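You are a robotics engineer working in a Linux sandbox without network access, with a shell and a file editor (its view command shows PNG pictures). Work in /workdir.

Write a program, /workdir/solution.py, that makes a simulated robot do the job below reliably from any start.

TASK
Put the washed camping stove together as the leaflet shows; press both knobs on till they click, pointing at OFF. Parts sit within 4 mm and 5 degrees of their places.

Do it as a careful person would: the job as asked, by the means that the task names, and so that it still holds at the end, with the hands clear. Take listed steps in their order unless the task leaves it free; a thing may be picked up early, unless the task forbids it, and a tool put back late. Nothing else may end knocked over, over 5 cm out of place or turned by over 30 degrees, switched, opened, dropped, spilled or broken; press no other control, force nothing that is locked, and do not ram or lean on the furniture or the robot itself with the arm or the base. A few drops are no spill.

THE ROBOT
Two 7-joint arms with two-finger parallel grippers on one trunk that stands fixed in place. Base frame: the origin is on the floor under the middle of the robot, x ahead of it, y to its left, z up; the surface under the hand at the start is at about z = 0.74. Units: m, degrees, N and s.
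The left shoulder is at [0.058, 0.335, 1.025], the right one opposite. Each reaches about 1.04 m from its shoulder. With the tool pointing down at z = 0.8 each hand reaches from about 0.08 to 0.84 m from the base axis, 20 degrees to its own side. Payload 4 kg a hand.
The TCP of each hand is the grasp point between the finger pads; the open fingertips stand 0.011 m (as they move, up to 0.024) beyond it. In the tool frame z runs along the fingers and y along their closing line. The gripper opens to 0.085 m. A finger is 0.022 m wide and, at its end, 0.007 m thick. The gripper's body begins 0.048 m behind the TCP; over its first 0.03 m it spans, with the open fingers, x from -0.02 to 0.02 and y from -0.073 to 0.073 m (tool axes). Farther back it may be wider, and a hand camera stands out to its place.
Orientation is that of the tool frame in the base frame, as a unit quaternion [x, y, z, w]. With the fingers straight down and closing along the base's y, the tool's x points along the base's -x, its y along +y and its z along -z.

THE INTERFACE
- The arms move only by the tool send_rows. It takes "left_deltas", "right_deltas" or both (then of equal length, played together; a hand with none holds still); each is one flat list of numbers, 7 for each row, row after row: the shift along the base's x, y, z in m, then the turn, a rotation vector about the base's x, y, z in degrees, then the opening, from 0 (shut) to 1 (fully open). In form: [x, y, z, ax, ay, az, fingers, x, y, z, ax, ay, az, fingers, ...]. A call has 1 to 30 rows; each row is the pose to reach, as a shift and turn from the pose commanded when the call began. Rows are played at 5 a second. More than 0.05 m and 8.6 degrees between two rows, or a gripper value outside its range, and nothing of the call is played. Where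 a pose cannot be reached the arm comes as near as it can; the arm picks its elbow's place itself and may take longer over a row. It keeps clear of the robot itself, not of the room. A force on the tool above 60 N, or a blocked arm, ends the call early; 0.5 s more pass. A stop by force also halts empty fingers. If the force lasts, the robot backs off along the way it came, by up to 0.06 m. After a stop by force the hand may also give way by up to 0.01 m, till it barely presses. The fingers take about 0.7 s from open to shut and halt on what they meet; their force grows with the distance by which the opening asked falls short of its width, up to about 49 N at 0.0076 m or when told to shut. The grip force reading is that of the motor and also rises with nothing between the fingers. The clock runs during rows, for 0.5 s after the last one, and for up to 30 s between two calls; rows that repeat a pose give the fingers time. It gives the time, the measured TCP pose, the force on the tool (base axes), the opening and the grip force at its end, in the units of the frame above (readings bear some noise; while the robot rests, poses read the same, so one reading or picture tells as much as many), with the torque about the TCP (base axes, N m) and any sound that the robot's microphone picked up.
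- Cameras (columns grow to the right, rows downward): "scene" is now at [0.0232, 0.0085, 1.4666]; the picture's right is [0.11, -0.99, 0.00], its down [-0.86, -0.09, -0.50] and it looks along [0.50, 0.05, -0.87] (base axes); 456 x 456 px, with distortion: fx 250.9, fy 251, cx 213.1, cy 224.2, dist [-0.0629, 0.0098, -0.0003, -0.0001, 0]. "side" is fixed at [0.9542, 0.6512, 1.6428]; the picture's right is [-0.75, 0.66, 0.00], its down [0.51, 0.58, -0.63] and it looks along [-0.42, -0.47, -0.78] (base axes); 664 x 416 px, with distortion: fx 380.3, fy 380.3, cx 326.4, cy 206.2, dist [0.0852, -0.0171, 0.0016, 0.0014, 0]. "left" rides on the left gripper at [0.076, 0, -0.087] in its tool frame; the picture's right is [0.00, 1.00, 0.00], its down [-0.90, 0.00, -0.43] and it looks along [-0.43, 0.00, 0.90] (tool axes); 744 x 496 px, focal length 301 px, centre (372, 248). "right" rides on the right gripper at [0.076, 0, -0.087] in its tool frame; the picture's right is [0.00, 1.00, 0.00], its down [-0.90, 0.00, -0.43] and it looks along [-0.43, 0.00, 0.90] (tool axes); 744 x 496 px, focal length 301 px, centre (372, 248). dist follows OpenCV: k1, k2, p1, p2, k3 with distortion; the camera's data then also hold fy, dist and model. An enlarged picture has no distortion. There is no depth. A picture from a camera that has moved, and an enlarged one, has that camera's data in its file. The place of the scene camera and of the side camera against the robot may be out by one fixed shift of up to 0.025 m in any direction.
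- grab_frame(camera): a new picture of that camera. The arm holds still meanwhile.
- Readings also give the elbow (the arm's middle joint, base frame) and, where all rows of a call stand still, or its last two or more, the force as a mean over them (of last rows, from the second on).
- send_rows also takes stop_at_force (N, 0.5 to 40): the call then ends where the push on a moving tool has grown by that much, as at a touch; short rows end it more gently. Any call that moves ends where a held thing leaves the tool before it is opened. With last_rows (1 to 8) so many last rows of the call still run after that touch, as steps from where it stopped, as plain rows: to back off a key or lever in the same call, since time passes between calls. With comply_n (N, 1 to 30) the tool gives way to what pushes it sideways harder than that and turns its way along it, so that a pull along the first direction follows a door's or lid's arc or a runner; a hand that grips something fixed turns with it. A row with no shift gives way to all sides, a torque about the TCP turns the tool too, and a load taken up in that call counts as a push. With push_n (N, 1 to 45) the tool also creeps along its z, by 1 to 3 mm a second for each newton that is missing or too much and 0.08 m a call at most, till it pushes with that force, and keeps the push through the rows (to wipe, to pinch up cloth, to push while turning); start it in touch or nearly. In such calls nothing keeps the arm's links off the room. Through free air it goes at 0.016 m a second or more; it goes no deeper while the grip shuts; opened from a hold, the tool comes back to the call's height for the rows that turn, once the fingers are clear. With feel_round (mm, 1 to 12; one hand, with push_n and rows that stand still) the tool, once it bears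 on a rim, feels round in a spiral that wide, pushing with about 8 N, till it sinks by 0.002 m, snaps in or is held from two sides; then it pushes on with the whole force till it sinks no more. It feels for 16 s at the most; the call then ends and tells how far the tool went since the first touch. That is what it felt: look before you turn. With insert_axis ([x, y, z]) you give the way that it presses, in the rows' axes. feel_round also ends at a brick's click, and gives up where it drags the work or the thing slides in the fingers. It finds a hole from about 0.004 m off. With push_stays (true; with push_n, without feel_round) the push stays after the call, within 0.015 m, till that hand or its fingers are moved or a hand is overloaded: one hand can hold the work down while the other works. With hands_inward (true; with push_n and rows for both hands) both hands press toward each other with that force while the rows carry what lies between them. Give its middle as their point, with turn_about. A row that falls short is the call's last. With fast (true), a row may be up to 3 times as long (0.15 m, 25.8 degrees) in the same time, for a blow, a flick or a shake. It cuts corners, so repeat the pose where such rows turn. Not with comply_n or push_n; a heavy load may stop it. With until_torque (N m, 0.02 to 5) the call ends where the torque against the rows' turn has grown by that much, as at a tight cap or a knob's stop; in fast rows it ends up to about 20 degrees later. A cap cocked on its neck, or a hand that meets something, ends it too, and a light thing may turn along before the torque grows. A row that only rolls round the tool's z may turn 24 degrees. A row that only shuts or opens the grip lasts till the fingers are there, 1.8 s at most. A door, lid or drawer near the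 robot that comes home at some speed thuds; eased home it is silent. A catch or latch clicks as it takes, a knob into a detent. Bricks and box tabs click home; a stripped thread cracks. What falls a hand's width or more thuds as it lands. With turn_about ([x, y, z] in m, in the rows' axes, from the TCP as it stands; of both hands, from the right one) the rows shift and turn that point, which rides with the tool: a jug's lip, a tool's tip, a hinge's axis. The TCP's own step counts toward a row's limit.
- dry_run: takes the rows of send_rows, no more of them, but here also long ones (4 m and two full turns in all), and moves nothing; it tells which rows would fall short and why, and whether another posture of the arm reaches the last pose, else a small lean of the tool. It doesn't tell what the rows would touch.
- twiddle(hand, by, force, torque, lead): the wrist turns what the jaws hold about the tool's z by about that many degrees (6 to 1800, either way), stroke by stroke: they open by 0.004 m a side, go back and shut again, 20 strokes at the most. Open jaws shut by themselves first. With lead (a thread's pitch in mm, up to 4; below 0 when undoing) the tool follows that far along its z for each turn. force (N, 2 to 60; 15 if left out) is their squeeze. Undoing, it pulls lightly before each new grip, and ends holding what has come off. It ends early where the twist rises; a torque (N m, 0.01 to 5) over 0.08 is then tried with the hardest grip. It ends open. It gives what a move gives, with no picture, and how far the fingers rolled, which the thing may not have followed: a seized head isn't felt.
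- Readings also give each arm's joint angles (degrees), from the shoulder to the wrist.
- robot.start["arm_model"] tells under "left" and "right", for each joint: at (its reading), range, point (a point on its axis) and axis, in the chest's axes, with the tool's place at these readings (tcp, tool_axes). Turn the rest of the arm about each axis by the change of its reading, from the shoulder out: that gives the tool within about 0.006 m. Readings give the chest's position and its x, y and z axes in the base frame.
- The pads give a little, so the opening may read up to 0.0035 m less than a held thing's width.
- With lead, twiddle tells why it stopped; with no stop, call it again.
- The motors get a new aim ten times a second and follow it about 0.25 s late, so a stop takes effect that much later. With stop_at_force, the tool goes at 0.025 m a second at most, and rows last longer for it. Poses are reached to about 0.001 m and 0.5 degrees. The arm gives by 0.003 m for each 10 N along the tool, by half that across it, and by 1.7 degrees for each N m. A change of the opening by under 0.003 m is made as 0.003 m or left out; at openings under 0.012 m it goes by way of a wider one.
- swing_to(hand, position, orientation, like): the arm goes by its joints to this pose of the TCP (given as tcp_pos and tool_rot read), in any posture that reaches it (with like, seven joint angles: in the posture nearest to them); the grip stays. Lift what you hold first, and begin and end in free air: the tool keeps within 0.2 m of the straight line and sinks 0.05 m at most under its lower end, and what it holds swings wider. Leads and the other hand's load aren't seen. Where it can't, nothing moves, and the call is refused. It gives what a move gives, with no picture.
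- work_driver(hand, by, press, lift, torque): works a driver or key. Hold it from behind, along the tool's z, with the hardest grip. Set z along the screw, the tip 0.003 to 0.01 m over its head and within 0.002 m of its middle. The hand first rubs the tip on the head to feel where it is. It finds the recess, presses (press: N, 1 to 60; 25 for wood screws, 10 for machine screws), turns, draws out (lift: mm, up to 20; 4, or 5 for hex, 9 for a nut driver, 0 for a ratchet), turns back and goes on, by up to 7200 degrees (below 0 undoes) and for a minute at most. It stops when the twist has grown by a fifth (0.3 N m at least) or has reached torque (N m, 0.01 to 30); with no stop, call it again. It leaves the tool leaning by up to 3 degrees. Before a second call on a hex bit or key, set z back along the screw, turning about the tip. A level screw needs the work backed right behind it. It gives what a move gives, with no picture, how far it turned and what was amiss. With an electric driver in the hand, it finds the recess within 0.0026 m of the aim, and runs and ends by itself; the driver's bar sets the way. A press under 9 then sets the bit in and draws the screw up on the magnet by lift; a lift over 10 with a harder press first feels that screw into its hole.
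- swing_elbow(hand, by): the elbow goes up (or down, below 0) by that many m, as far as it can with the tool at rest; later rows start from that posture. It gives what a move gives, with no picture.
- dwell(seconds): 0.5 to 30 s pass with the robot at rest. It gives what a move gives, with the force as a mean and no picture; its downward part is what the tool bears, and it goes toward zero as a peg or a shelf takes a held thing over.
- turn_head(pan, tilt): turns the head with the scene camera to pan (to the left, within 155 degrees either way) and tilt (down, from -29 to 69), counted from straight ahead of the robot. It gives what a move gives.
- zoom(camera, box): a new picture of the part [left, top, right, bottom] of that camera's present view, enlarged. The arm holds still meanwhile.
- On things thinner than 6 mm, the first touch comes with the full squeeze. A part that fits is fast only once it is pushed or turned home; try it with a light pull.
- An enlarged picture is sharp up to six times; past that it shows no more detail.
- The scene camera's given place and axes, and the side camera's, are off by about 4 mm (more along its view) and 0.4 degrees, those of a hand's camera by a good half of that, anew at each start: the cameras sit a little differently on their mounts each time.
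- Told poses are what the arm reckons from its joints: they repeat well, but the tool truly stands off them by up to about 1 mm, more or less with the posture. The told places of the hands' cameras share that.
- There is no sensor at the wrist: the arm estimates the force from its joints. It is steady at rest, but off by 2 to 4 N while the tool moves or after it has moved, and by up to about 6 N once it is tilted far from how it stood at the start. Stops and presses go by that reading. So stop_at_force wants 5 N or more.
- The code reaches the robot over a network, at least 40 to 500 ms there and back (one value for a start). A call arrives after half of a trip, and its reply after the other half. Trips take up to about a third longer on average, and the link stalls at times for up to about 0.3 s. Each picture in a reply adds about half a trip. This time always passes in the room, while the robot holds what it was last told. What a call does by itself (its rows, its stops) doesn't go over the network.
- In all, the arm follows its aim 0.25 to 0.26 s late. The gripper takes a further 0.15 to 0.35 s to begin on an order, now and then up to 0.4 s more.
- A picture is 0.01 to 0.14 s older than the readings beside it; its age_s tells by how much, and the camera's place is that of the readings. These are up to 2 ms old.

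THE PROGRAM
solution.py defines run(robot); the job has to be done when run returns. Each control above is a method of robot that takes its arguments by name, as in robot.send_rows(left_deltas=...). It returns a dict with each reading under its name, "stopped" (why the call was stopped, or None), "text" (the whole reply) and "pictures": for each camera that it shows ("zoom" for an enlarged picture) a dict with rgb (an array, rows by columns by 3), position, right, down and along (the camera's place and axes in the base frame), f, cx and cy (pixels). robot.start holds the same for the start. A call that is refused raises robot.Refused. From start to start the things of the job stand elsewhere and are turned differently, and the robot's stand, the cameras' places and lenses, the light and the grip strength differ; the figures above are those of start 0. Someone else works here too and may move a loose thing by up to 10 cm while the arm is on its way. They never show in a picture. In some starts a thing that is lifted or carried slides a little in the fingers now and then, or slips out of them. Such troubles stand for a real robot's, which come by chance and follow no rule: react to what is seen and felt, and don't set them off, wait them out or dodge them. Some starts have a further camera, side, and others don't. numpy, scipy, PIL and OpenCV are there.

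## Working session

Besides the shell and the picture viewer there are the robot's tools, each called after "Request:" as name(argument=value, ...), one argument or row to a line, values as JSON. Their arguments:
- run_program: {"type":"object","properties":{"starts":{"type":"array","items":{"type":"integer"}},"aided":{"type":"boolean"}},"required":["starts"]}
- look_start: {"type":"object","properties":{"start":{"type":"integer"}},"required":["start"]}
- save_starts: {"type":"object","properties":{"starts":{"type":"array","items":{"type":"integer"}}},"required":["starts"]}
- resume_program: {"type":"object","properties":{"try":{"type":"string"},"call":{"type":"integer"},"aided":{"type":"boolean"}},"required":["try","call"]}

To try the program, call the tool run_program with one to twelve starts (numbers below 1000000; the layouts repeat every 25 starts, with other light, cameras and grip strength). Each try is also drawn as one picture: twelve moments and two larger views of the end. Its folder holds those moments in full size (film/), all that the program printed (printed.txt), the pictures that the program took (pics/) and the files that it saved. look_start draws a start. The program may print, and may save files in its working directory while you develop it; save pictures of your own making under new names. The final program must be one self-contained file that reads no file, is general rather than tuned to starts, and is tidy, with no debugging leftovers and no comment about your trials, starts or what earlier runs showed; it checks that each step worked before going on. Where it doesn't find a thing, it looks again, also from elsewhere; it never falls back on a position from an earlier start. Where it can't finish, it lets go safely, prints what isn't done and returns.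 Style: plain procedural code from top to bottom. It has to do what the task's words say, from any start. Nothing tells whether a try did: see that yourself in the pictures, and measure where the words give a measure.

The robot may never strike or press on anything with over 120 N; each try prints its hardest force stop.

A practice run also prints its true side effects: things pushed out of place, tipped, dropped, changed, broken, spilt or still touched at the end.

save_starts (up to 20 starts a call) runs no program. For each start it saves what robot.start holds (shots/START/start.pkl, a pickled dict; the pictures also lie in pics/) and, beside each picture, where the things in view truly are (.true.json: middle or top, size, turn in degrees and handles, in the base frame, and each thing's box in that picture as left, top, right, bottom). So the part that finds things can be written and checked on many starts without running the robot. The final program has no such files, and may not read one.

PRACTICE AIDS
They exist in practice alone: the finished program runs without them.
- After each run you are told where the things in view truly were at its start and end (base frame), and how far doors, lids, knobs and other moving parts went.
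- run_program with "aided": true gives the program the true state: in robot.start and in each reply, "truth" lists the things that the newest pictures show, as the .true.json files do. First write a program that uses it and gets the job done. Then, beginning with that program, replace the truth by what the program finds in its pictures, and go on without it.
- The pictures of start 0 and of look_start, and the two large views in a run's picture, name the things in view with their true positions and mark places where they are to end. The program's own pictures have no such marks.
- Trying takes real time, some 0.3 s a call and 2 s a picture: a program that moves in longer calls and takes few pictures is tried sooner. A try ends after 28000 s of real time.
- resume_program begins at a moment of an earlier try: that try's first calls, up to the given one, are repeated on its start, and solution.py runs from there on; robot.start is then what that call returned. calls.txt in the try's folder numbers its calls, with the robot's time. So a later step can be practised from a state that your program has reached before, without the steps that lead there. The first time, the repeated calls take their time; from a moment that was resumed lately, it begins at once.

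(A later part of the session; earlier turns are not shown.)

Request:
run_program(
  starts=[7,13,23,105,108,110,112,114,115,117,118,119],
  aided=true,
)

```text
start 7: the program ran to its end; ended at 490 s after 326 calls; force stops 0; side effects: none; picture: runs/018_start7/film.png
truly, at the start (base frame, m): drip ring middle [0.48, 0.343, 0.747], turned -109.0 degrees; large burner body middle [0.534, 0.154, 0.75], turned -88.0 degrees; large flame ring middle [0.473, 0.002, 0.748], turned -110.0 degrees; large burner cap middle [0.646, 0.434, 0.747], turned -134.0 degrees; pan support middle [0.695, 0.2, 0.768], turned -110.0 degrees; wind shield middle [0.655, 0.325, 0.786], turned -90.0 degrees; drip ring middle [0.531, -0.386, 0.747], turned -88.0 degrees; small burner body middle [0.424, -0.361, 0.75], turned 50.0 degrees; small flame ring middle [0.486, -0.277, 0.748], turned -98.0 degrees; small burner cap middle [0.411, -0.458, 0.747], turned -64.0 degrees; pan support middle [0.695, -0.4, 0.768], turned -70.0 degrees; wind shield middle [0.71, -0.56, 0.786], turned -70.0 degrees; stove knob middle [0.442, -0.077, 0.75], turned 99.0 degrees; stove knob middle [0.475, -0.184, 0.75], turned 145.0 degrees; camping stove middle [0.657, -0.1, 0.781], turned -90.0 degrees; shield stand middle [0.655, 0.325, 0.755], turned -90.0 degrees
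truly, at the end (base frame, m): drip ring middle [0.674, -0.006, 0.805], turned -159.0 degrees; large burner body middle [0.675, -0.005, 0.813], turned -98.0 degrees; large flame ring middle [0.675, -0.005, 0.825], turned -120.0 degrees; large burner cap middle [0.675, -0.006, 0.835], turned -174.0 degrees; pan support middle [0.676, -0.005, 0.826], turned -180.0 degrees; wind shield middle [0.665, 0.087, 0.841], turned -90.0 degrees; drip ring middle [0.674, -0.194, 0.805], turned -80.0 degrees; small burner body middle [0.675, -0.195, 0.813], turned 60.0 degrees; small flame ring middle [0.675, -0.195, 0.825], turned -95.0 degrees; small burner cap middle [0.676, -0.194, 0.835], turned -34.0 degrees; pan support middle [0.675, -0.195, 0.826], turned 0.0 degrees; wind shield middle [0.664, -0.286, 0.84], turned -90.0 degrees; stove knob middle [0.57, -0.068, 0.811], turned -90.0 degrees; stove knob middle [0.57, -0.132, 0.811], turned -90.0 degrees
The stove is put together.
END t=490 cpu=17

start 13: the program ran to its end; ended at 659 s after 372 calls; force stops 0; side effects: none; picture: runs/018_start13/film.png
truly, at the start (base frame, m): drip ring middle [0.542, 0.494, 0.747], turned -79.0 degrees; large burner body middle [0.447, 0.36, 0.75], turned -48.0 degrees; large flame ring middle [0.518, 0.253, 0.748], turned -118.0 degrees; large burner cap middle [0.613, 0.628, 0.747], turned 39.0 degrees; pan support middle [0.74, 0.403, 0.768], turned 177.0 degrees; wind shield middle [0.738, 0.519, 0.786], turned -84.0 degrees; drip ring middle [0.553, -0.2, 0.747], turned -96.0 degrees; small burner body middle [0.558, -0.305, 0.75], turned -59.0 degrees; small flame ring middle [0.543, 0.01, 0.748], turned -71.0 degrees; small burner cap middle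 [0.507, -0.095, 0.747], turned 105.0 degrees; pan support middle [0.779, -0.202, 0.768], turned 168.0 degrees; wind shield middle [0.69, -0.34, 0.786], turned -79.0 degrees; stove knob middle [0.513, 0.169, 0.75], turned -127.0 degrees; stove knob middle [0.543, 0.076, 0.75], turned -27.0 degrees; shield stand middle [0.738, 0.519, 0.755], turned -84.0 degrees; camping stove middle [0.708, 0.1, 0.781], turned -90.0 degrees
truly, at the end (base frame, m): drip ring middle [0.725, 0.195, 0.805], turned -119.0 degrees; large burner body middle [0.725, 0.195, 0.813], turned -56.0 degrees; large flame ring middle [0.725, 0.194, 0.825], turned -118.0 degrees; large burner cap middle [0.726, 0.194, 0.835], turned -1.0 degrees; pan support middle [0.725, 0.195, 0.826], turned 90.0 degrees; wind shield middle [0.714, 0.287, 0.841], turned -90.0 degrees; drip ring middle [0.724, 0.005, 0.805], turned -35.0 degrees; small burner body middle [0.724, 0.005, 0.813], turned -30.0 degrees; small flame ring middle [0.725, 0.005, 0.825], turned -72.0 degrees; small burner cap middle [0.725, 0.005, 0.835], turned 105.0 degrees; pan support middle [0.725, 0.006, 0.826], turned -180.0 degrees; wind shield middle [0.715, -0.086, 0.84], turned -90.0 degrees; stove knob middle [0.62, 0.132, 0.811], turned -90.0 degrees; stove knob middle [0.62, 0.068, 0.811], turned -90.0 degrees
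The stove is put together.
END t=659 cpu=18

start 23: the program ran to its end; ended at 571 s after 344 calls; force stops 0; side effects: none; picture: runs/018_start23/film.png
truly, at the start (base frame, m): drip ring middle [0.551, 0.299, 0.747], turned -86.0 degrees; large burner body middle [0.463, 0.138, 0.75], turned -164.0 degrees; large flame ring middle [0.452, 0.029, 0.748], turned -104.0 degrees; large burner cap middle [0.54, 0.526, 0.747], turned 151.0 degrees; pan support middle [0.739, 0.254, 0.768], turned -110.0 degrees; wind shield middle [0.62, 0.413, 0.786], turned -86.0 degrees; drip ring middle [0.512, -0.374, 0.747], turned -93.0 degrees; small burner body middle [0.456, -0.252, 0.75], turned -173.0 degrees; small flame ring middle [0.494, -0.153, 0.748], turned -100.0 degrees; small burner cap middle [0.596, -0.589, 0.747], turned 26.0 degrees; pan support middle [0.695, -0.35, 0.768], turned -70.0 degrees; wind shield middle [0.716, -0.515, 0.786], turned -96.0 degrees; stove knob middle [0.472, -0.046, 0.75], turned 131.0 degrees; stove knob middle [0.413, -0.153, 0.75], turned 72.0 degrees; camping stove middle [0.657, -0.05, 0.781], turned -90.0 degrees
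truly, at the end (base frame, m): drip ring middle [0.675, 0.045, 0.805], turned -116.0 degrees; large burner body middle [0.675, 0.045, 0.813], turned -154.0 degrees; large flame ring middle [0.675, 0.044, 0.825], turned -84.0 degrees; large burner cap middle [0.676, 0.044, 0.835], turned 111.0 degrees; pan support middle [0.675, 0.044, 0.826], turned 180.0 degrees; wind shield middle [0.664, 0.136, 0.84], turned -90.0 degrees; drip ring middle [0.674, -0.144, 0.805], turned -73.0 degrees; small burner body middle [0.675, -0.145, 0.813], turned -163.0 degrees; small flame ring middle [0.675, -0.145, 0.825], turned -100.0 degrees; small burner cap middle [0.675, -0.145, 0.835], turned 76.0 degrees; pan support middle [0.675, -0.144, 0.826], turned 0.0 degrees; wind shield middle [0.665, -0.236, 0.84], turned -90.0 degrees; stove knob middle [0.57, -0.018, 0.811], turned -89.0 degrees; stove knob middle [0.57, -0.082, 0.811], turned -90.0 degrees; shield stand middle [0.62, 0.414, 0.755], turned -86.0 degrees
The stove is put together.
END t=571 cpu=17

start 105: the program ran to its end; ended at 519 s after 334 calls; force stops 0; side effects: none; picture: runs/018_start105/film.png
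truly, at the start (base frame, m): drip ring middle [0.419, 0.391, 0.747], turned 61.0 degrees; large burner body middle [0.472, 0.227, 0.75], turned -105.0 degrees; large flame ring middle [0.434, 0.061, 0.748], turned -85.0 degrees; large burner cap middle [0.57, 0.517, 0.747], turned -42.0 degrees; pan support middle [0.659, 0.252, 0.768], turned -111.0 degrees; wind shield middle [0.642, 0.395, 0.786], turned -90.0 degrees; drip ring middle [0.452, -0.347, 0.747], turned -64.0 degrees; small burner body middle [0.506, -0.596, 0.75], turned 152.0 degrees; small flame ring middle [0.4, -0.148, 0.748], turned -94.0 degrees; small burner cap middle [0.717, -0.564, 0.747], turned -9.0 degrees; pan support middle [0.645, -0.35, 0.768], turned -70.0 degrees; wind shield middle [0.582, -0.476, 0.786], turned -88.0 degrees; stove knob middle [0.396, -0.019, 0.75], turned 29.0 degrees; stove knob middle [0.432, -0.08, 0.75], turned -34.0 degrees; camping stove middle [0.607, -0.05, 0.781], turned -90.0 degrees; shield stand middle [0.642, 0.395, 0.755], turned -90.0 degrees
truly, at the end (base frame, m): drip ring middle [0.624, 0.044, 0.805], turned -10.0 degrees; large burner body middle [0.624, 0.045, 0.813], turned -126.0 degrees; large flame ring middle [0.624, 0.044, 0.825], turned -96.0 degrees; large burner cap middle [0.624, 0.044, 0.835], turned -92.0 degrees; pan support middle [0.625, 0.044, 0.826], turned -179.0 degrees; wind shield middle [0.614, 0.136, 0.84], turned -90.0 degrees; drip ring middle [0.624, -0.144, 0.805], turned -44.0 degrees; small burner body middle [0.624, -0.145, 0.813], turned -158.0 degrees; small flame ring middle [0.625, -0.144, 0.825], turned -105.0 degrees; small burner cap middle [0.625, -0.144, 0.835], turned 31.0 degrees; pan support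 middle [0.625, -0.145, 0.826], turned 0.0 degrees; wind shield middle [0.615, -0.236, 0.84], turned -90.0 degrees; stove knob middle [0.52, -0.018, 0.811], turned -90.0 degrees; stove knob middle [0.52, -0.082, 0.811], turned -89.0 degrees; shield stand middle [0.582, -0.476, 0.755], turned -88.0 degrees
The stove is put together.
END t=518 cpu=17

start 108: the program ran to its end; ended at 539 s after 358 calls; force stops 0; side effects: none; picture: runs/018_start108/film.png
truly, at the start (base frame, m): drip ring middle [0.558, 0.352, 0.747], turned 77.0 degrees; large burner body middle [0.503, 0.237, 0.75], turned -97.0 degrees; large flame ring middle [0.494, 0.153, 0.748], turned -94.0 degrees; large burner cap middle [0.562, 0.6, 0.747], turned -86.0 degrees; pan support middle [0.798, 0.336, 0.768], turned -180.0 degrees; wind shield middle [0.63, 0.493, 0.786], turned -99.0 degrees; drip ring middle [0.517, -0.317, 0.747], turned 25.0 degrees; small burner body middle [0.585, -0.479, 0.75], turned 174.0 degrees; small flame ring middle [0.547, -0.141, 0.748], turned -128.0 degrees; small burner cap middle [0.464, -0.155, 0.747], turned -76.0 degrees; pan support middle [0.742, -0.253, 0.768], turned -69.0 degrees; wind shield middle [0.705, -0.375, 0.786], turned -90.0 degrees; stove knob middle [0.528, 0.065, 0.75], turned -105.0 degrees; stove knob middle [0.523, 0.0, 0.75], turned 91.0 degrees; shield stand middle [0.63, 0.493, 0.755], turned -99.0 degrees
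truly, at the end (base frame, m): drip ring middle [0.725, 0.144, 0.805], turned 47.0 degrees; large burner body middle [0.725, 0.145, 0.813], turned -107.0 degrees; large flame ring middle [0.725, 0.144, 0.825], turned -94.0 degrees; large burner cap middle [0.726, 0.144, 0.835], turned -137.0 degrees; pan support middle [0.726, 0.144, 0.826], turned 180.0 degrees; wind shield middle [0.715, 0.236, 0.84], turned -90.0 degrees; drip ring middle [0.723, -0.045, 0.805], turned 76.0 degrees; small burner body middle [0.725, -0.045, 0.813], turned -146.0 degrees; small flame ring middle [0.725, -0.045, 0.825], turned -128.0 degrees; small burner cap middle [0.725, -0.044, 0.835], turned -77.0 degrees; pan support middle [0.726, -0.045, 0.826], turned 0.0 degrees; wind shield middle [0.714, -0.136, 0.84], turned -90.0 degrees; stove knob middle [0.62, 0.082, 0.811], turned -90.0 degrees; stove knob middle [0.62, 0.018, 0.811], turned -90.0 degrees; shield stand middle [0.63, 0.493, 0.755], turned -99.0 degrees
The stove is put together.
END t=538 cpu=18

start 110: the program ran to its end; ended at 575 s after 339 calls; force stops 0; side effects: none; picture: runs/018_start110/film.png
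truly, at the start (base frame, m): drip ring middle [0.589, 0.245, 0.747], turned -97.0 degrees; large burner body middle [0.523, 0.367, 0.75], turned -73.0 degrees; large flame ring middle [0.505, 0.07, 0.748], turned -126.0 degrees; large burner cap middle [0.573, 0.488, 0.747], turned -59.0 degrees; pan support middle [0.795, 0.27, 0.768], turned 175.0 degrees; wind shield middle [0.705, 0.375, 0.786], turned -90.0 degrees; drip ring middle [0.504, -0.371, 0.747], turned -92.0 degrees; small burner body middle [0.625, -0.541, 0.75], turned 16.0 degrees; small flame ring middle [0.547, -0.18, 0.748], turned -29.0 degrees; small burner cap middle [0.549, -0.6, 0.747], turned -6.0 degrees; pan support middle [0.923, -0.357, 0.768], turned 167.0 degrees; wind shield middle [0.677, -0.429, 0.786], turned -111.0 degrees; stove knob middle [0.531, -0.034, 0.75], turned 106.0 degrees; stove knob middle [0.503, -0.104, 0.75], turned 43.0 degrees; shield stand middle [0.677, -0.429, 0.755], turned -111.0 degrees; camping stove middle [0.707, -0.05, 0.781], turned -90.0 degrees
truly, at the end (base frame, m): drip ring middle [0.724, 0.044, 0.805], turned -148.0 degrees; large burner body middle [0.724, 0.045, 0.813], turned -95.0 degrees; large flame ring middle [0.725, 0.045, 0.825], turned -116.0 degrees; large burner cap middle [0.725, 0.044, 0.835], turned -99.0 degrees; pan support middle [0.724, 0.044, 0.826], turned 90.0 degrees; wind shield middle [0.715, 0.136, 0.84], turned -90.0 degrees; drip ring middle [0.723, -0.144, 0.805], turned -63.0 degrees; small burner body middle [0.724, -0.145, 0.813], turned 58.0 degrees; small flame ring middle [0.725, -0.144, 0.825], turned -27.0 degrees; small burner cap middle [0.725, -0.145, 0.835], turned 45.0 degrees; pan support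 middle [0.724, -0.144, 0.826], turned 180.0 degrees; wind shield middle [0.714, -0.236, 0.84], turned -90.0 degrees; stove knob middle [0.62, -0.018, 0.811], turned -90.0 degrees; stove knob middle [0.62, -0.082, 0.811], turned -90.0 degrees
The stove is put together.
END t=575 cpu=17

start 112: the program ran to its end; ended at 509 s after 348 calls; force stops 0; side effects: none; picture: runs/018_start112/film.png
truly, at the start (base frame, m): drip ring middle [0.531, 0.355, 0.747], turned -95.0 degrees; large burner body middle [0.412, 0.317, 0.75], turned -47.0 degrees; large flame ring middle [0.495, -0.115, 0.748], turned 176.0 degrees; large burner cap middle [0.529, 0.562, 0.747], turned -180.0 degrees; pan support middle [0.695, 0.35, 0.768], turned -110.0 degrees; wind shield middle [0.701, 0.474, 0.786], turned -91.0 degrees; drip ring middle [0.494, -0.243, 0.747], turned -163.0 degrees; small burner body middle [0.448, 0.039, 0.75], turned -103.0 degrees; small flame ring middle [0.416, -0.104, 0.748], turned -86.0 degrees; small burner cap middle [0.58, -0.41, 0.747], turned -98.0 degrees; pan support middle [0.695, -0.25, 0.768], turned -70.0 degrees; wind shield middle [0.711, -0.401, 0.786], turned -89.0 degrees; stove knob middle [0.455, 0.19, 0.75], turned -147.0 degrees; stove knob middle [0.439, 0.119, 0.75], turned 162.0 degrees; camping stove middle [0.658, 0.05, 0.781], turned -90.0 degrees; shield stand middle [0.701, 0.474, 0.755], turned -91.0 degrees
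truly, at the end (base frame, m): drip ring middle [0.674, 0.144, 0.805], turned -114.0 degrees; large burner body middle [0.674, 0.144, 0.813], turned -67.0 degrees; large flame ring middle [0.675, 0.144, 0.825], turned 165.0 degrees; large burner cap middle [0.676, 0.144, 0.835], turned 130.0 degrees; pan support middle [0.675, 0.145, 0.826], turned -179.0 degrees; wind shield middle [0.665, 0.236, 0.84], turned -90.0 degrees; drip ring middle [0.674, -0.046, 0.805], turned -129.0 degrees; small burner body middle [0.674, -0.045, 0.813], turned -133.0 degrees; small flame ring middle [0.675, -0.044, 0.825], turned -107.0 degrees; small burner cap middle [0.675, -0.044, 0.835], turned -68.0 degrees; pan support middle [0.675, -0.044, 0.826], turned 0.0 degrees; wind shield middle [0.664, -0.136, 0.84], turned -90.0 degrees; stove knob middle [0.57, 0.082, 0.811], turned -90.0 degrees; stove knob middle [0.57, 0.018, 0.811], turned -90.0 degrees
The stove is put together.
END t=509 cpu=17

start 114: the program ran to its end; ended at 714 s after 438 calls; force stops 0; side effects: none; picture: runs/018_start114/film.png
truly, at the start (base frame, m): drip ring middle [0.513, 0.2, 0.747], turned -91.0 degrees; large burner body middle [0.513, 0.075, 0.75], turned -80.0 degrees; large flame ring middle [0.518, -0.27, 0.748], turned 91.0 degrees; large burner cap middle [0.566, 0.332, 0.747], turned 11.0 degrees; pan support middle [0.745, 0.2, 0.768], turned -110.0 degrees; wind shield middle [0.822, 0.332, 0.786], turned -82.0 degrees; drip ring middle [0.58, -0.395, 0.747], turned -90.0 degrees; small burner body middle [0.464, -0.16, 0.75], turned -86.0 degrees; small flame ring middle [0.488, -0.397, 0.748], turned 91.0 degrees; small burner cap middle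 [0.536, -0.506, 0.747], turned 144.0 degrees; pan support middle [0.731, -0.414, 0.768], turned 101.0 degrees; wind shield middle [0.667, -0.534, 0.786], turned -92.0 degrees; stove knob middle [0.471, 0.001, 0.75], turned 171.0 degrees; stove knob middle [0.524, -0.143, 0.75], turned 146.0 degrees; camping stove middle [0.707, -0.1, 0.781], turned -90.0 degrees; shield stand middle [0.667, -0.534, 0.755], turned -92.0 degrees
truly, at the end (base frame, m): drip ring middle [0.725, -0.005, 0.805], turned -61.0 degrees; large burner body middle [0.725, -0.005, 0.813], turned -79.0 degrees; large flame ring middle [0.724, -0.005, 0.825], turned 111.0 degrees; large burner cap middle [0.724, -0.005, 0.835], turned -19.0 degrees; pan support middle [0.724, -0.006, 0.826], turned -180.0 degrees; wind shield middle [0.714, 0.086, 0.84], turned -90.0 degrees; drip ring middle [0.725, -0.195, 0.805], turned -70.0 degrees; small burner body middle [0.724, -0.196, 0.813], turned -96.0 degrees; small flame ring middle [0.725, -0.195, 0.825], turned 114.0 degrees; small burner cap middle [0.725, -0.195, 0.835], turned 175.0 degrees; pan support middle [0.725, -0.195, 0.826], turned 180.0 degrees; wind shield middle [0.648, -0.404, 0.741], turned -81.0 degrees; stove knob middle [0.62, -0.068, 0.811], turned -90.0 degrees; stove knob middle [0.62, -0.132, 0.811], turned -90.0 degrees; shield stand middle [0.667, -0.534, 0.755], turned -92.0 degrees
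Not done: wind shield (right)
END t=714 cpu=20

start 115: the program ran to its end; ended at 543 s after 334 calls; force stops 0; side effects: none; picture: runs/018_start115/film.png
truly, at the start (base frame, m): drip ring middle [0.725, 0.412, 0.747], turned 180.0 degrees; large burner body middle [0.553, 0.345, 0.75], turned -105.0 degrees; large flame ring middle [0.521, 0.234, 0.748], turned -151.0 degrees; large burner cap middle [0.522, 0.585, 0.747], turned 64.0 degrees; pan support middle [0.963, 0.395, 0.768], turned -20.0 degrees; wind shield middle [0.666, 0.544, 0.786], turned -80.0 degrees; drip ring middle [0.546, -0.192, 0.747], turned -79.0 degrees; small burner body middle [0.529, -0.306, 0.75], turned -7.0 degrees; small flame ring middle [0.522, -0.047, 0.748], turned 108.0 degrees; small burner cap middle [0.673, -0.429, 0.747], turned 77.0 degrees; pan support middle [0.745, -0.2, 0.768], turned -70.0 degrees; wind shield middle [0.747, -0.356, 0.786], turned -93.0 degrees; stove knob middle [0.542, 0.133, 0.75], turned -39.0 degrees; stove knob middle [0.529, 0.057, 0.75], turned -56.0 degrees; camping stove middle [0.708, 0.1, 0.781], turned -90.0 degrees; shield stand middle [0.747, -0.356, 0.755], turned -93.0 degrees
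truly, at the end (base frame, m): drip ring middle [0.725, 0.194, 0.805], turned -170.0 degrees; large burner body middle [0.725, 0.194, 0.813], turned -115.0 degrees; large flame ring middle [0.726, 0.195, 0.825], turned -144.0 degrees; large burner cap middle [0.726, 0.194, 0.835], turned 24.0 degrees; pan support middle [0.725, 0.194, 0.826], turned -90.0 degrees; wind shield middle [0.715, 0.286, 0.84], turned -90.0 degrees; drip ring middle [0.724, 0.005, 0.805], turned -108.0 degrees; small burner body middle [0.724, 0.005, 0.813], turned 23.0 degrees; small flame ring middle [0.724, 0.006, 0.825], turned 106.0 degrees; small burner cap middle [0.724, 0.006, 0.835], turned 117.0 degrees; pan support middle [0.724, 0.006, 0.826], turned 1.0 degrees; wind shield middle [0.714, -0.088, 0.841], turned -90.0 degrees; stove knob middle [0.62, 0.132, 0.811], turned -91.0 degrees; stove knob middle [0.62, 0.068, 0.811], turned -90.0 degrees; shield stand middle [0.666, 0.544, 0.755], turned -80.0 degrees
The stove is put together.
END t=543 cpu=17

start 117: the program ran to its end; ended at 580 s after 351 calls; force stops 0; side effects: none; picture: runs/018_start117/film.png
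truly, at the start (base frame, m): drip ring middle [0.647, 0.334, 0.747], turned -93.0 degrees; large burner body middle [0.501, 0.233, 0.75], turned -76.0 degrees; large flame ring middle [0.538, 0.145, 0.748], turned -12.0 degrees; large burner cap middle [0.496, 0.481, 0.747], turned -98.0 degrees; pan support middle [0.874, 0.369, 0.768], turned 174.0 degrees; wind shield middle [0.632, 0.498, 0.786], turned -117.0 degrees; drip ring middle [0.58, -0.245, 0.747], turned -90.0 degrees; small burner body middle [0.544, -0.345, 0.75], turned -47.0 degrees; small flame ring middle [0.52, -0.139, 0.748], turned -80.0 degrees; small burner cap middle [0.847, -0.475, 0.747], turned -179.0 degrees; pan support middle [0.745, -0.25, 0.768], turned -70.0 degrees; wind shield middle [0.732, -0.377, 0.786], turned -90.0 degrees; stove knob middle [0.508, 0.067, 0.75], turned 53.0 degrees; stove knob middle [0.526, -0.02, 0.75], turned 89.0 degrees; shield stand middle [0.632, 0.498, 0.755], turned -117.0 degrees; camping stove middle [0.708, 0.05, 0.781], turned -90.0 degrees
truly, at the end (base frame, m): drip ring middle [0.725, 0.145, 0.805], turned -73.0 degrees; large burner body middle [0.725, 0.145, 0.813], turned -86.0 degrees; large flame ring middle [0.725, 0.145, 0.825], turned -11.0 degrees; large burner cap middle [0.726, 0.145, 0.835], turned -138.0 degrees; pan support middle [0.726, 0.144, 0.826], turned 90.0 degrees; wind shield middle [0.715, 0.236, 0.84], turned -90.0 degrees; drip ring middle [0.725, -0.044, 0.805], turned -41.0 degrees; small burner body middle [0.724, -0.045, 0.813], turned -27.0 degrees; small flame ring middle [0.724, -0.045, 0.825], turned -81.0 degrees; small burner cap middle [0.724, -0.045, 0.835], turned -149.0 degrees; pan support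 middle [0.724, -0.044, 0.826], turned 0.0 degrees; wind shield middle [0.714, -0.136, 0.84], turned -90.0 degrees; stove knob middle [0.62, 0.082, 0.811], turned -90.0 degrees; stove knob middle [0.62, 0.018, 0.811], turned -89.0 degrees; shield stand middle [0.632, 0.499, 0.755], turned -118.0 degrees
The stove is put together.
END t=580 cpu=17

start 118: the program ran to its end; ended at 589 s after 374 calls; force stops 0; side effects: none; picture: runs/018_start118/film.png
truly, at the start (base frame, m): drip ring middle [0.497, 0.406, 0.747], turned -117.0 degrees; large burner body middle [0.507, 0.219, 0.75], turned -91.0 degrees; large flame ring middle [0.547, 0.145, 0.748], turned -88.0 degrees; large burner cap middle [0.601, 0.557, 0.747], turned 76.0 degrees; pan support middle [0.681, 0.347, 0.768], turned -175.0 degrees; wind shield middle [0.719, 0.472, 0.786], turned -88.0 degrees; drip ring middle [0.599, -0.243, 0.747], turned -87.0 degrees; small burner body middle [0.527, -0.374, 0.75], turned -14.0 degrees; small flame ring middle [0.463, -0.165, 0.748], turned 89.0 degrees; small burner cap middle [0.657, -0.454, 0.747], turned 150.0 degrees; pan support middle [0.778, -0.241, 0.768], turned -82.0 degrees; wind shield middle [0.686, -0.367, 0.786], turned -93.0 degrees; stove knob middle [0.542, -0.016, 0.75], turned -115.0 degrees; stove knob middle [0.537, -0.145, 0.75], turned -150.0 degrees; shield stand middle [0.719, 0.472, 0.755], turned -88.0 degrees; camping stove middle [0.707, 0.05, 0.781], turned -90.0 degrees
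truly, at the end (base frame, m): drip ring middle [0.724, 0.144, 0.805], turned -156.0 degrees; large burner body middle [0.724, 0.144, 0.813], turned -101.0 degrees; large flame ring middle [0.724, 0.144, 0.825], turned -85.0 degrees; large burner cap middle [0.725, 0.143, 0.835], turned 36.0 degrees; pan support middle [0.726, 0.144, 0.826], turned 180.0 degrees; wind shield middle [0.714, 0.236, 0.84], turned -90.0 degrees; drip ring middle [0.724, -0.044, 0.805], turned -38.0 degrees; small burner body middle [0.725, -0.045, 0.813], turned 16.0 degrees; small flame ring middle [0.725, -0.045, 0.825], turned 89.0 degrees; small burner cap middle [0.726, -0.044, 0.835], turned 180.0 degrees; pan support middle [0.726, -0.044, 0.826], turned 0.0 degrees; wind shield middle [0.713, -0.136, 0.84], turned -90.0 degrees; stove knob middle [0.62, 0.082, 0.811], turned -90.0 degrees; stove knob middle [0.62, 0.018, 0.811], turned -90.0 degrees
The stove is put together.
END t=589 cpu=18

start 119: the program ran to its end; ended at 567 s after 348 calls; force stops 0; side effects: none; picture: runs/018_start119/film.png
truly, at the start (base frame, m): drip ring middle [0.614, 0.36, 0.747], turned -88.0 degrees; large burner body middle [0.57, 0.242, 0.75], turned -91.0 degrees; large flame ring middle [0.585, 0.166, 0.748], turned -88.0 degrees; large burner cap middle [0.556, 0.503, 0.747], turned -151.0 degrees; pan support middle [0.795, 0.353, 0.768], turned -107.0 degrees; wind shield middle [0.706, 0.518, 0.786], turned -87.0 degrees; drip ring middle [0.625, -0.254, 0.747], turned -89.0 degrees; small burner body middle [0.521, -0.286, 0.75], turned 158.0 degrees; small flame ring middle [0.591, -0.072, 0.748], turned 57.0 degrees; small burner cap middle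 [0.525, -0.38, 0.747], turned 176.0 degrees; pan support middle [0.795, -0.25, 0.768], turned -70.0 degrees; wind shield middle [0.673, -0.394, 0.786], turned -104.0 degrees; stove knob middle [0.55, 0.001, 0.75], turned -107.0 degrees; stove knob middle [0.535, 0.063, 0.75], turned 171.0 degrees; shield stand middle [0.706, 0.518, 0.755], turned -87.0 degrees; camping stove middle [0.758, 0.05, 0.781], turned -90.0 degrees
truly, at the end (base frame, m): drip ring middle [0.775, 0.144, 0.805], turned -59.0 degrees; large burner body middle [0.775, 0.145, 0.813], turned -70.0 degrees; large flame ring middle [0.775, 0.145, 0.825], turned -78.0 degrees; large burner cap middle [0.776, 0.145, 0.835], turned 179.0 degrees; pan support middle [0.775, 0.145, 0.826], turned 180.0 degrees; wind shield middle [0.764, 0.237, 0.841], turned -90.0 degrees; drip ring middle [0.774, -0.045, 0.805], turned -9.0 degrees; small burner body middle [0.774, -0.045, 0.813], turned 168.0 degrees; small flame ring middle [0.774, -0.044, 0.825], turned 58.0 degrees; small burner cap middle [0.774, -0.044, 0.835], turned -153.0 degrees; pan support middle [0.774, -0.044, 0.826], turned 0.0 degrees; wind shield middle [0.764, -0.136, 0.84], turned -90.0 degrees; stove knob middle [0.67, 0.018, 0.811], turned -90.0 degrees; stove knob middle [0.67, 0.082, 0.811], turned -90.0 degrees
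The stove is put together.
END t=567 cpu=18
```

```bash
cd /workdir && python3 rep.py '018*' | cut -c1-190
```

```text
##### 018_start105 ['END t=518 cpu=17']
   drl low #014 q0.10 NOT THERE
   drl found #015 dr [416. 482.]; dr [ 452. -347.]; lbb [472. 227.]; sbb [ 50
##### 018_start108 ['END t=538 cpu=18']
   drr low #018 q0.08 NOT THERE
   drr found #019 dr [ 555. -253.]; lbb [503. 236.]; sbb [ 584. -479.]; lfr [
   sfrr down in put True [ 0.5 -0.2  3. ] F [0.8, -0.4, -0.7]
   lbcl down in put True [0.3 0.1 2.9] F [-0.6, -1.7, -1.6]
##### 018_start110 ['END t=575 cpu=17']
   == pan support (right) t=321 ('right', 'lean 35', 'cost 10.1')
##### 018_start112 ['END t=509 cpu=17']
   drr low #018 q0.20 NOT THERE
   drr found #019 dr [ 518. -293.]; lbb [413. 319.]; sbb [447.  38.]; lfr [ 4
##### 018_start114 ['END t=714 cpu=20']
   sfrr hand #035 q0.95 w 40.8 [ 0.3 -0.  -2.8  0.  -0.3  0.5] err [-0.2 -0.1 -0.2] tilt 0.3/0
   lbcl hand #039 q0.87 w 58.8 [-0.3  0.  -3.4  0.1 -0.3 -0.1] err [-0.3  0.2  0.4] tilt 0.5/0
   psl STOPPED row 4 (left hand): left the tool 294.8 [('left', ([696., 177., 888.]))]
   psl found #047 ps [744. 198.]; ps [ 731. -414.]; k [470.   2.]; k [ 523. -
   psl STOPPED row 7 (left hand): left the tool 310.8 [('left', ([696., 175., 929.]))]
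   psl found #049 ps [737. 198.]; ps [ 731. -414.]; k [470.   2.]; k [ 523. -
   psl [heard: thud ('thud') at 325.8 in rise]
   psl STOPPED row 7 (left hand): left the tool 325.8 [('left', ([689., 175., 929.]))]
   psl found #051 ps [729. 186.]; ps [ 731. -414.]; k [470.   2.]; k [ 523. -
   psr STOPPED row 8 (right hand): left the tool 376.8 [('right', ([ 689., -386.,  939.]))]
   psr found #057 ps [ 718. -405.]; k [470.   2.]; k [ 523. -142.]; ws [820.
   kr [heard: thud ('thud') at 475.3 in travel]
   kr STOPPED row 8 (right hand): left the tool 475.3 [('right', ([ 558., -156.,  907.]))]
   kr found #068 k [ 537. -179.]; ws [820. 332.]; ws [ 667. -534.]
   wsl STOPPED row 5 (left hand): left the tool 553.8 [('left', ([815., 331., 922.]))]
   wsl found #078 ws [820. 331.]; ws [ 667. -534.]
   wsr [heard: thud ('thud') at 602.6 in travel]
   wsr STOPPED row 7 (right hand): left the tool 602.6 [('right', ([ 663., -378.,  995.]))]
   wsr found #083 ws MISSING
   wsr found #084 ws [ 667. -535.]
   wsr low #085 q0.80 (([-0.2,  0.5,  0. ]), 'err [  18.8 -130.6   45.6] yaw -10.8 tilt 0.0/90')
   wsr low #086 q0.79 (([-0.2, -0.3, -0. ]), 'err [  18.6 -130.8   45.6] yaw -10.6 tilt 0.0/90')
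   wsr low #087 q0.79 (([0.2, 0.1, 0.4]), 'err [  18.8 -130.8   45.9] yaw -10.7 tilt 0.0/90')
   wsr low #088 q0.79 (([-0.3,  0.2, -0.2]), 'err [  18.5 -130.6   45.7] yaw -10.8 tilt 0.0/90')
   wsr low #089 q0.79 (([-0. ,  0.1,  0.1]), 'err [  18.5 -130.5   45.8] yaw -10.8 tilt 0.0/90')
   wsr low #090 q0.79 (([ 0.1, -0.2, -0.2]), 'err [  18.6 -130.7   45.6] yaw -10.9 tilt 0.0/90')
   wsr low #091 q0.79 (([-0.1,  0.2,  0.4]), 'err [  18.6 -130.5   45.9] yaw -10.6 tilt 0.0/90')
   wsr low #092 q0.84 (([-0.1,  0.5, -0.2]), 'err [  18.4 -130.    45.7] yaw -10.6 tilt 0.0/90')
   wsr low #093 q0.79 (([ 0.4, -0.3, -0.2]), 'err [  18.8 -130.3   45.5] yaw -10.8 tilt 0.0/90')
   wsr Giving up on the wind shield (right).
   wsr Not done: wind shield (right)
##### 018_start115 ['END t=543 cpu=17']
   lfrl hand #031 q0.93 w 56.1 [ 0.2  0.  -4.9  0.2  0.4 -0.4] err [ 0.9 -0.8  1. ] tilt 0.3/1
   sfrr hand #035 q0.94 w 40.5 [-0.9 -0.5 -3.4 -0.4  0.5 -0.2] err [0.4 0.3 1. ] tilt 0.4/1
   == pan support (left) t=280 ('left', 'lean 40', 'cost 14.9')
##### 018_start117 ['END t=580 cpu=17']
   lbcl down in put True [-0.2 -0.   2.6] F [0.0, 1.2, -2.2]
##### 018_start118 ['END t=589 cpu=18']
   lfrl STOPPED row 5 (left hand): left the tool 171.9 [('left', ([546., 146., 850.]))]
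   lfrl found #031 lfr [541. 157.]; sfr [ 463. -165.]; lbc [599. 556.]; sbc [
   sfrr down in put True [ 0.2 -0.4  3.1] F [-0.2, 0.1, -0.2]
   psl hand #053 q0.86 w 4.8 [-3.2 -0.2 -3.6 -0.1  4.2 -0.1] err [-0.8 -0.5  0.3] yaw 0.3 tilt 4.0/4
   kr down in put True [-0.4 -0.1  9.1] F [-1.2, 0.8, -0.4]
   kr down in put True [0.3 0.2 8.8] F [0.0, -0.3, -1.4]
   kr down in put True [0.  0.5 9.9] F [0.0, 0.8, 0.8]
   wsl check wind_shield #078 q0.93 ok [-1.2 -0.1 -0.2  1.2 -0.  -0.1] err [-2.5 -1.9  0.3] yaw -0.1 tilt 1.2/0
   wsr down in put True [ 0.6 -0.2  2.9] F [-1.2, -0.3, 0.2]
##### 018_start119 ['END t=567 cpu=18']
   sfrr low #034 q0.03 NOT THERE
   sfrr found #035 sfr [ 591. -131.]; lbc [555. 503.]; sbc [ 526. -380.]; ps [
   wsl check wind_shield #068 q0.92 ok [-2.4  0.3  0.1 -1.4  0.1  0.2] err [-2.5 -0.6 -0.4] yaw 0.1 tilt 1.4/3
   wsr check wind_shield #071 q0.93 ok [-1.4  0.2 -0.3 -0.9 -0.2  0.1] err [-1.3  2.7  0.2] yaw 0.1 tilt 0.9/0
##### 018_start13 ['END t=659 cpu=18']
   lbbl STOPPED row 4 (left hand): left the tool 125.8 [('left', ([445., 360., 839.]))]
   lbbl found #023 lbb [447. 359.]; sbb [ 557. -305.]; lfr [517. 253.]; sfr [5
   psr STOPPED row 7 (right hand): left the tool 395.6 [('right', ([ 736., -232.,  938.]))]
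   psr found #053 ps [ 764. -215.]; k [513. 168.]; k [542.  76.]; ws [737. 52
   kl low #058 q0.04 NOT THERE
   kl found #059 k [509. 254.]; k [542.  76.]; ws [737. 520.]; ws [ 690. -34
   kr down in put True [0.3 0.1 8.5] F [-0.2, 0.0, 1.2]
##### 018_start23 ['END t=571 cpu=17']
   lbcl low #038 q0.08 NOT THERE
   lbcl found #039 lbc [587. 503.]; sbc [ 596. -588.]; ps [739. 255.]; ps [ 69
   kl down in put True [ 0.2 -0.2  8.4] F [0.5, 0.4, 1.1]
##### 018_start7 ['END t=490 cpu=17']
```

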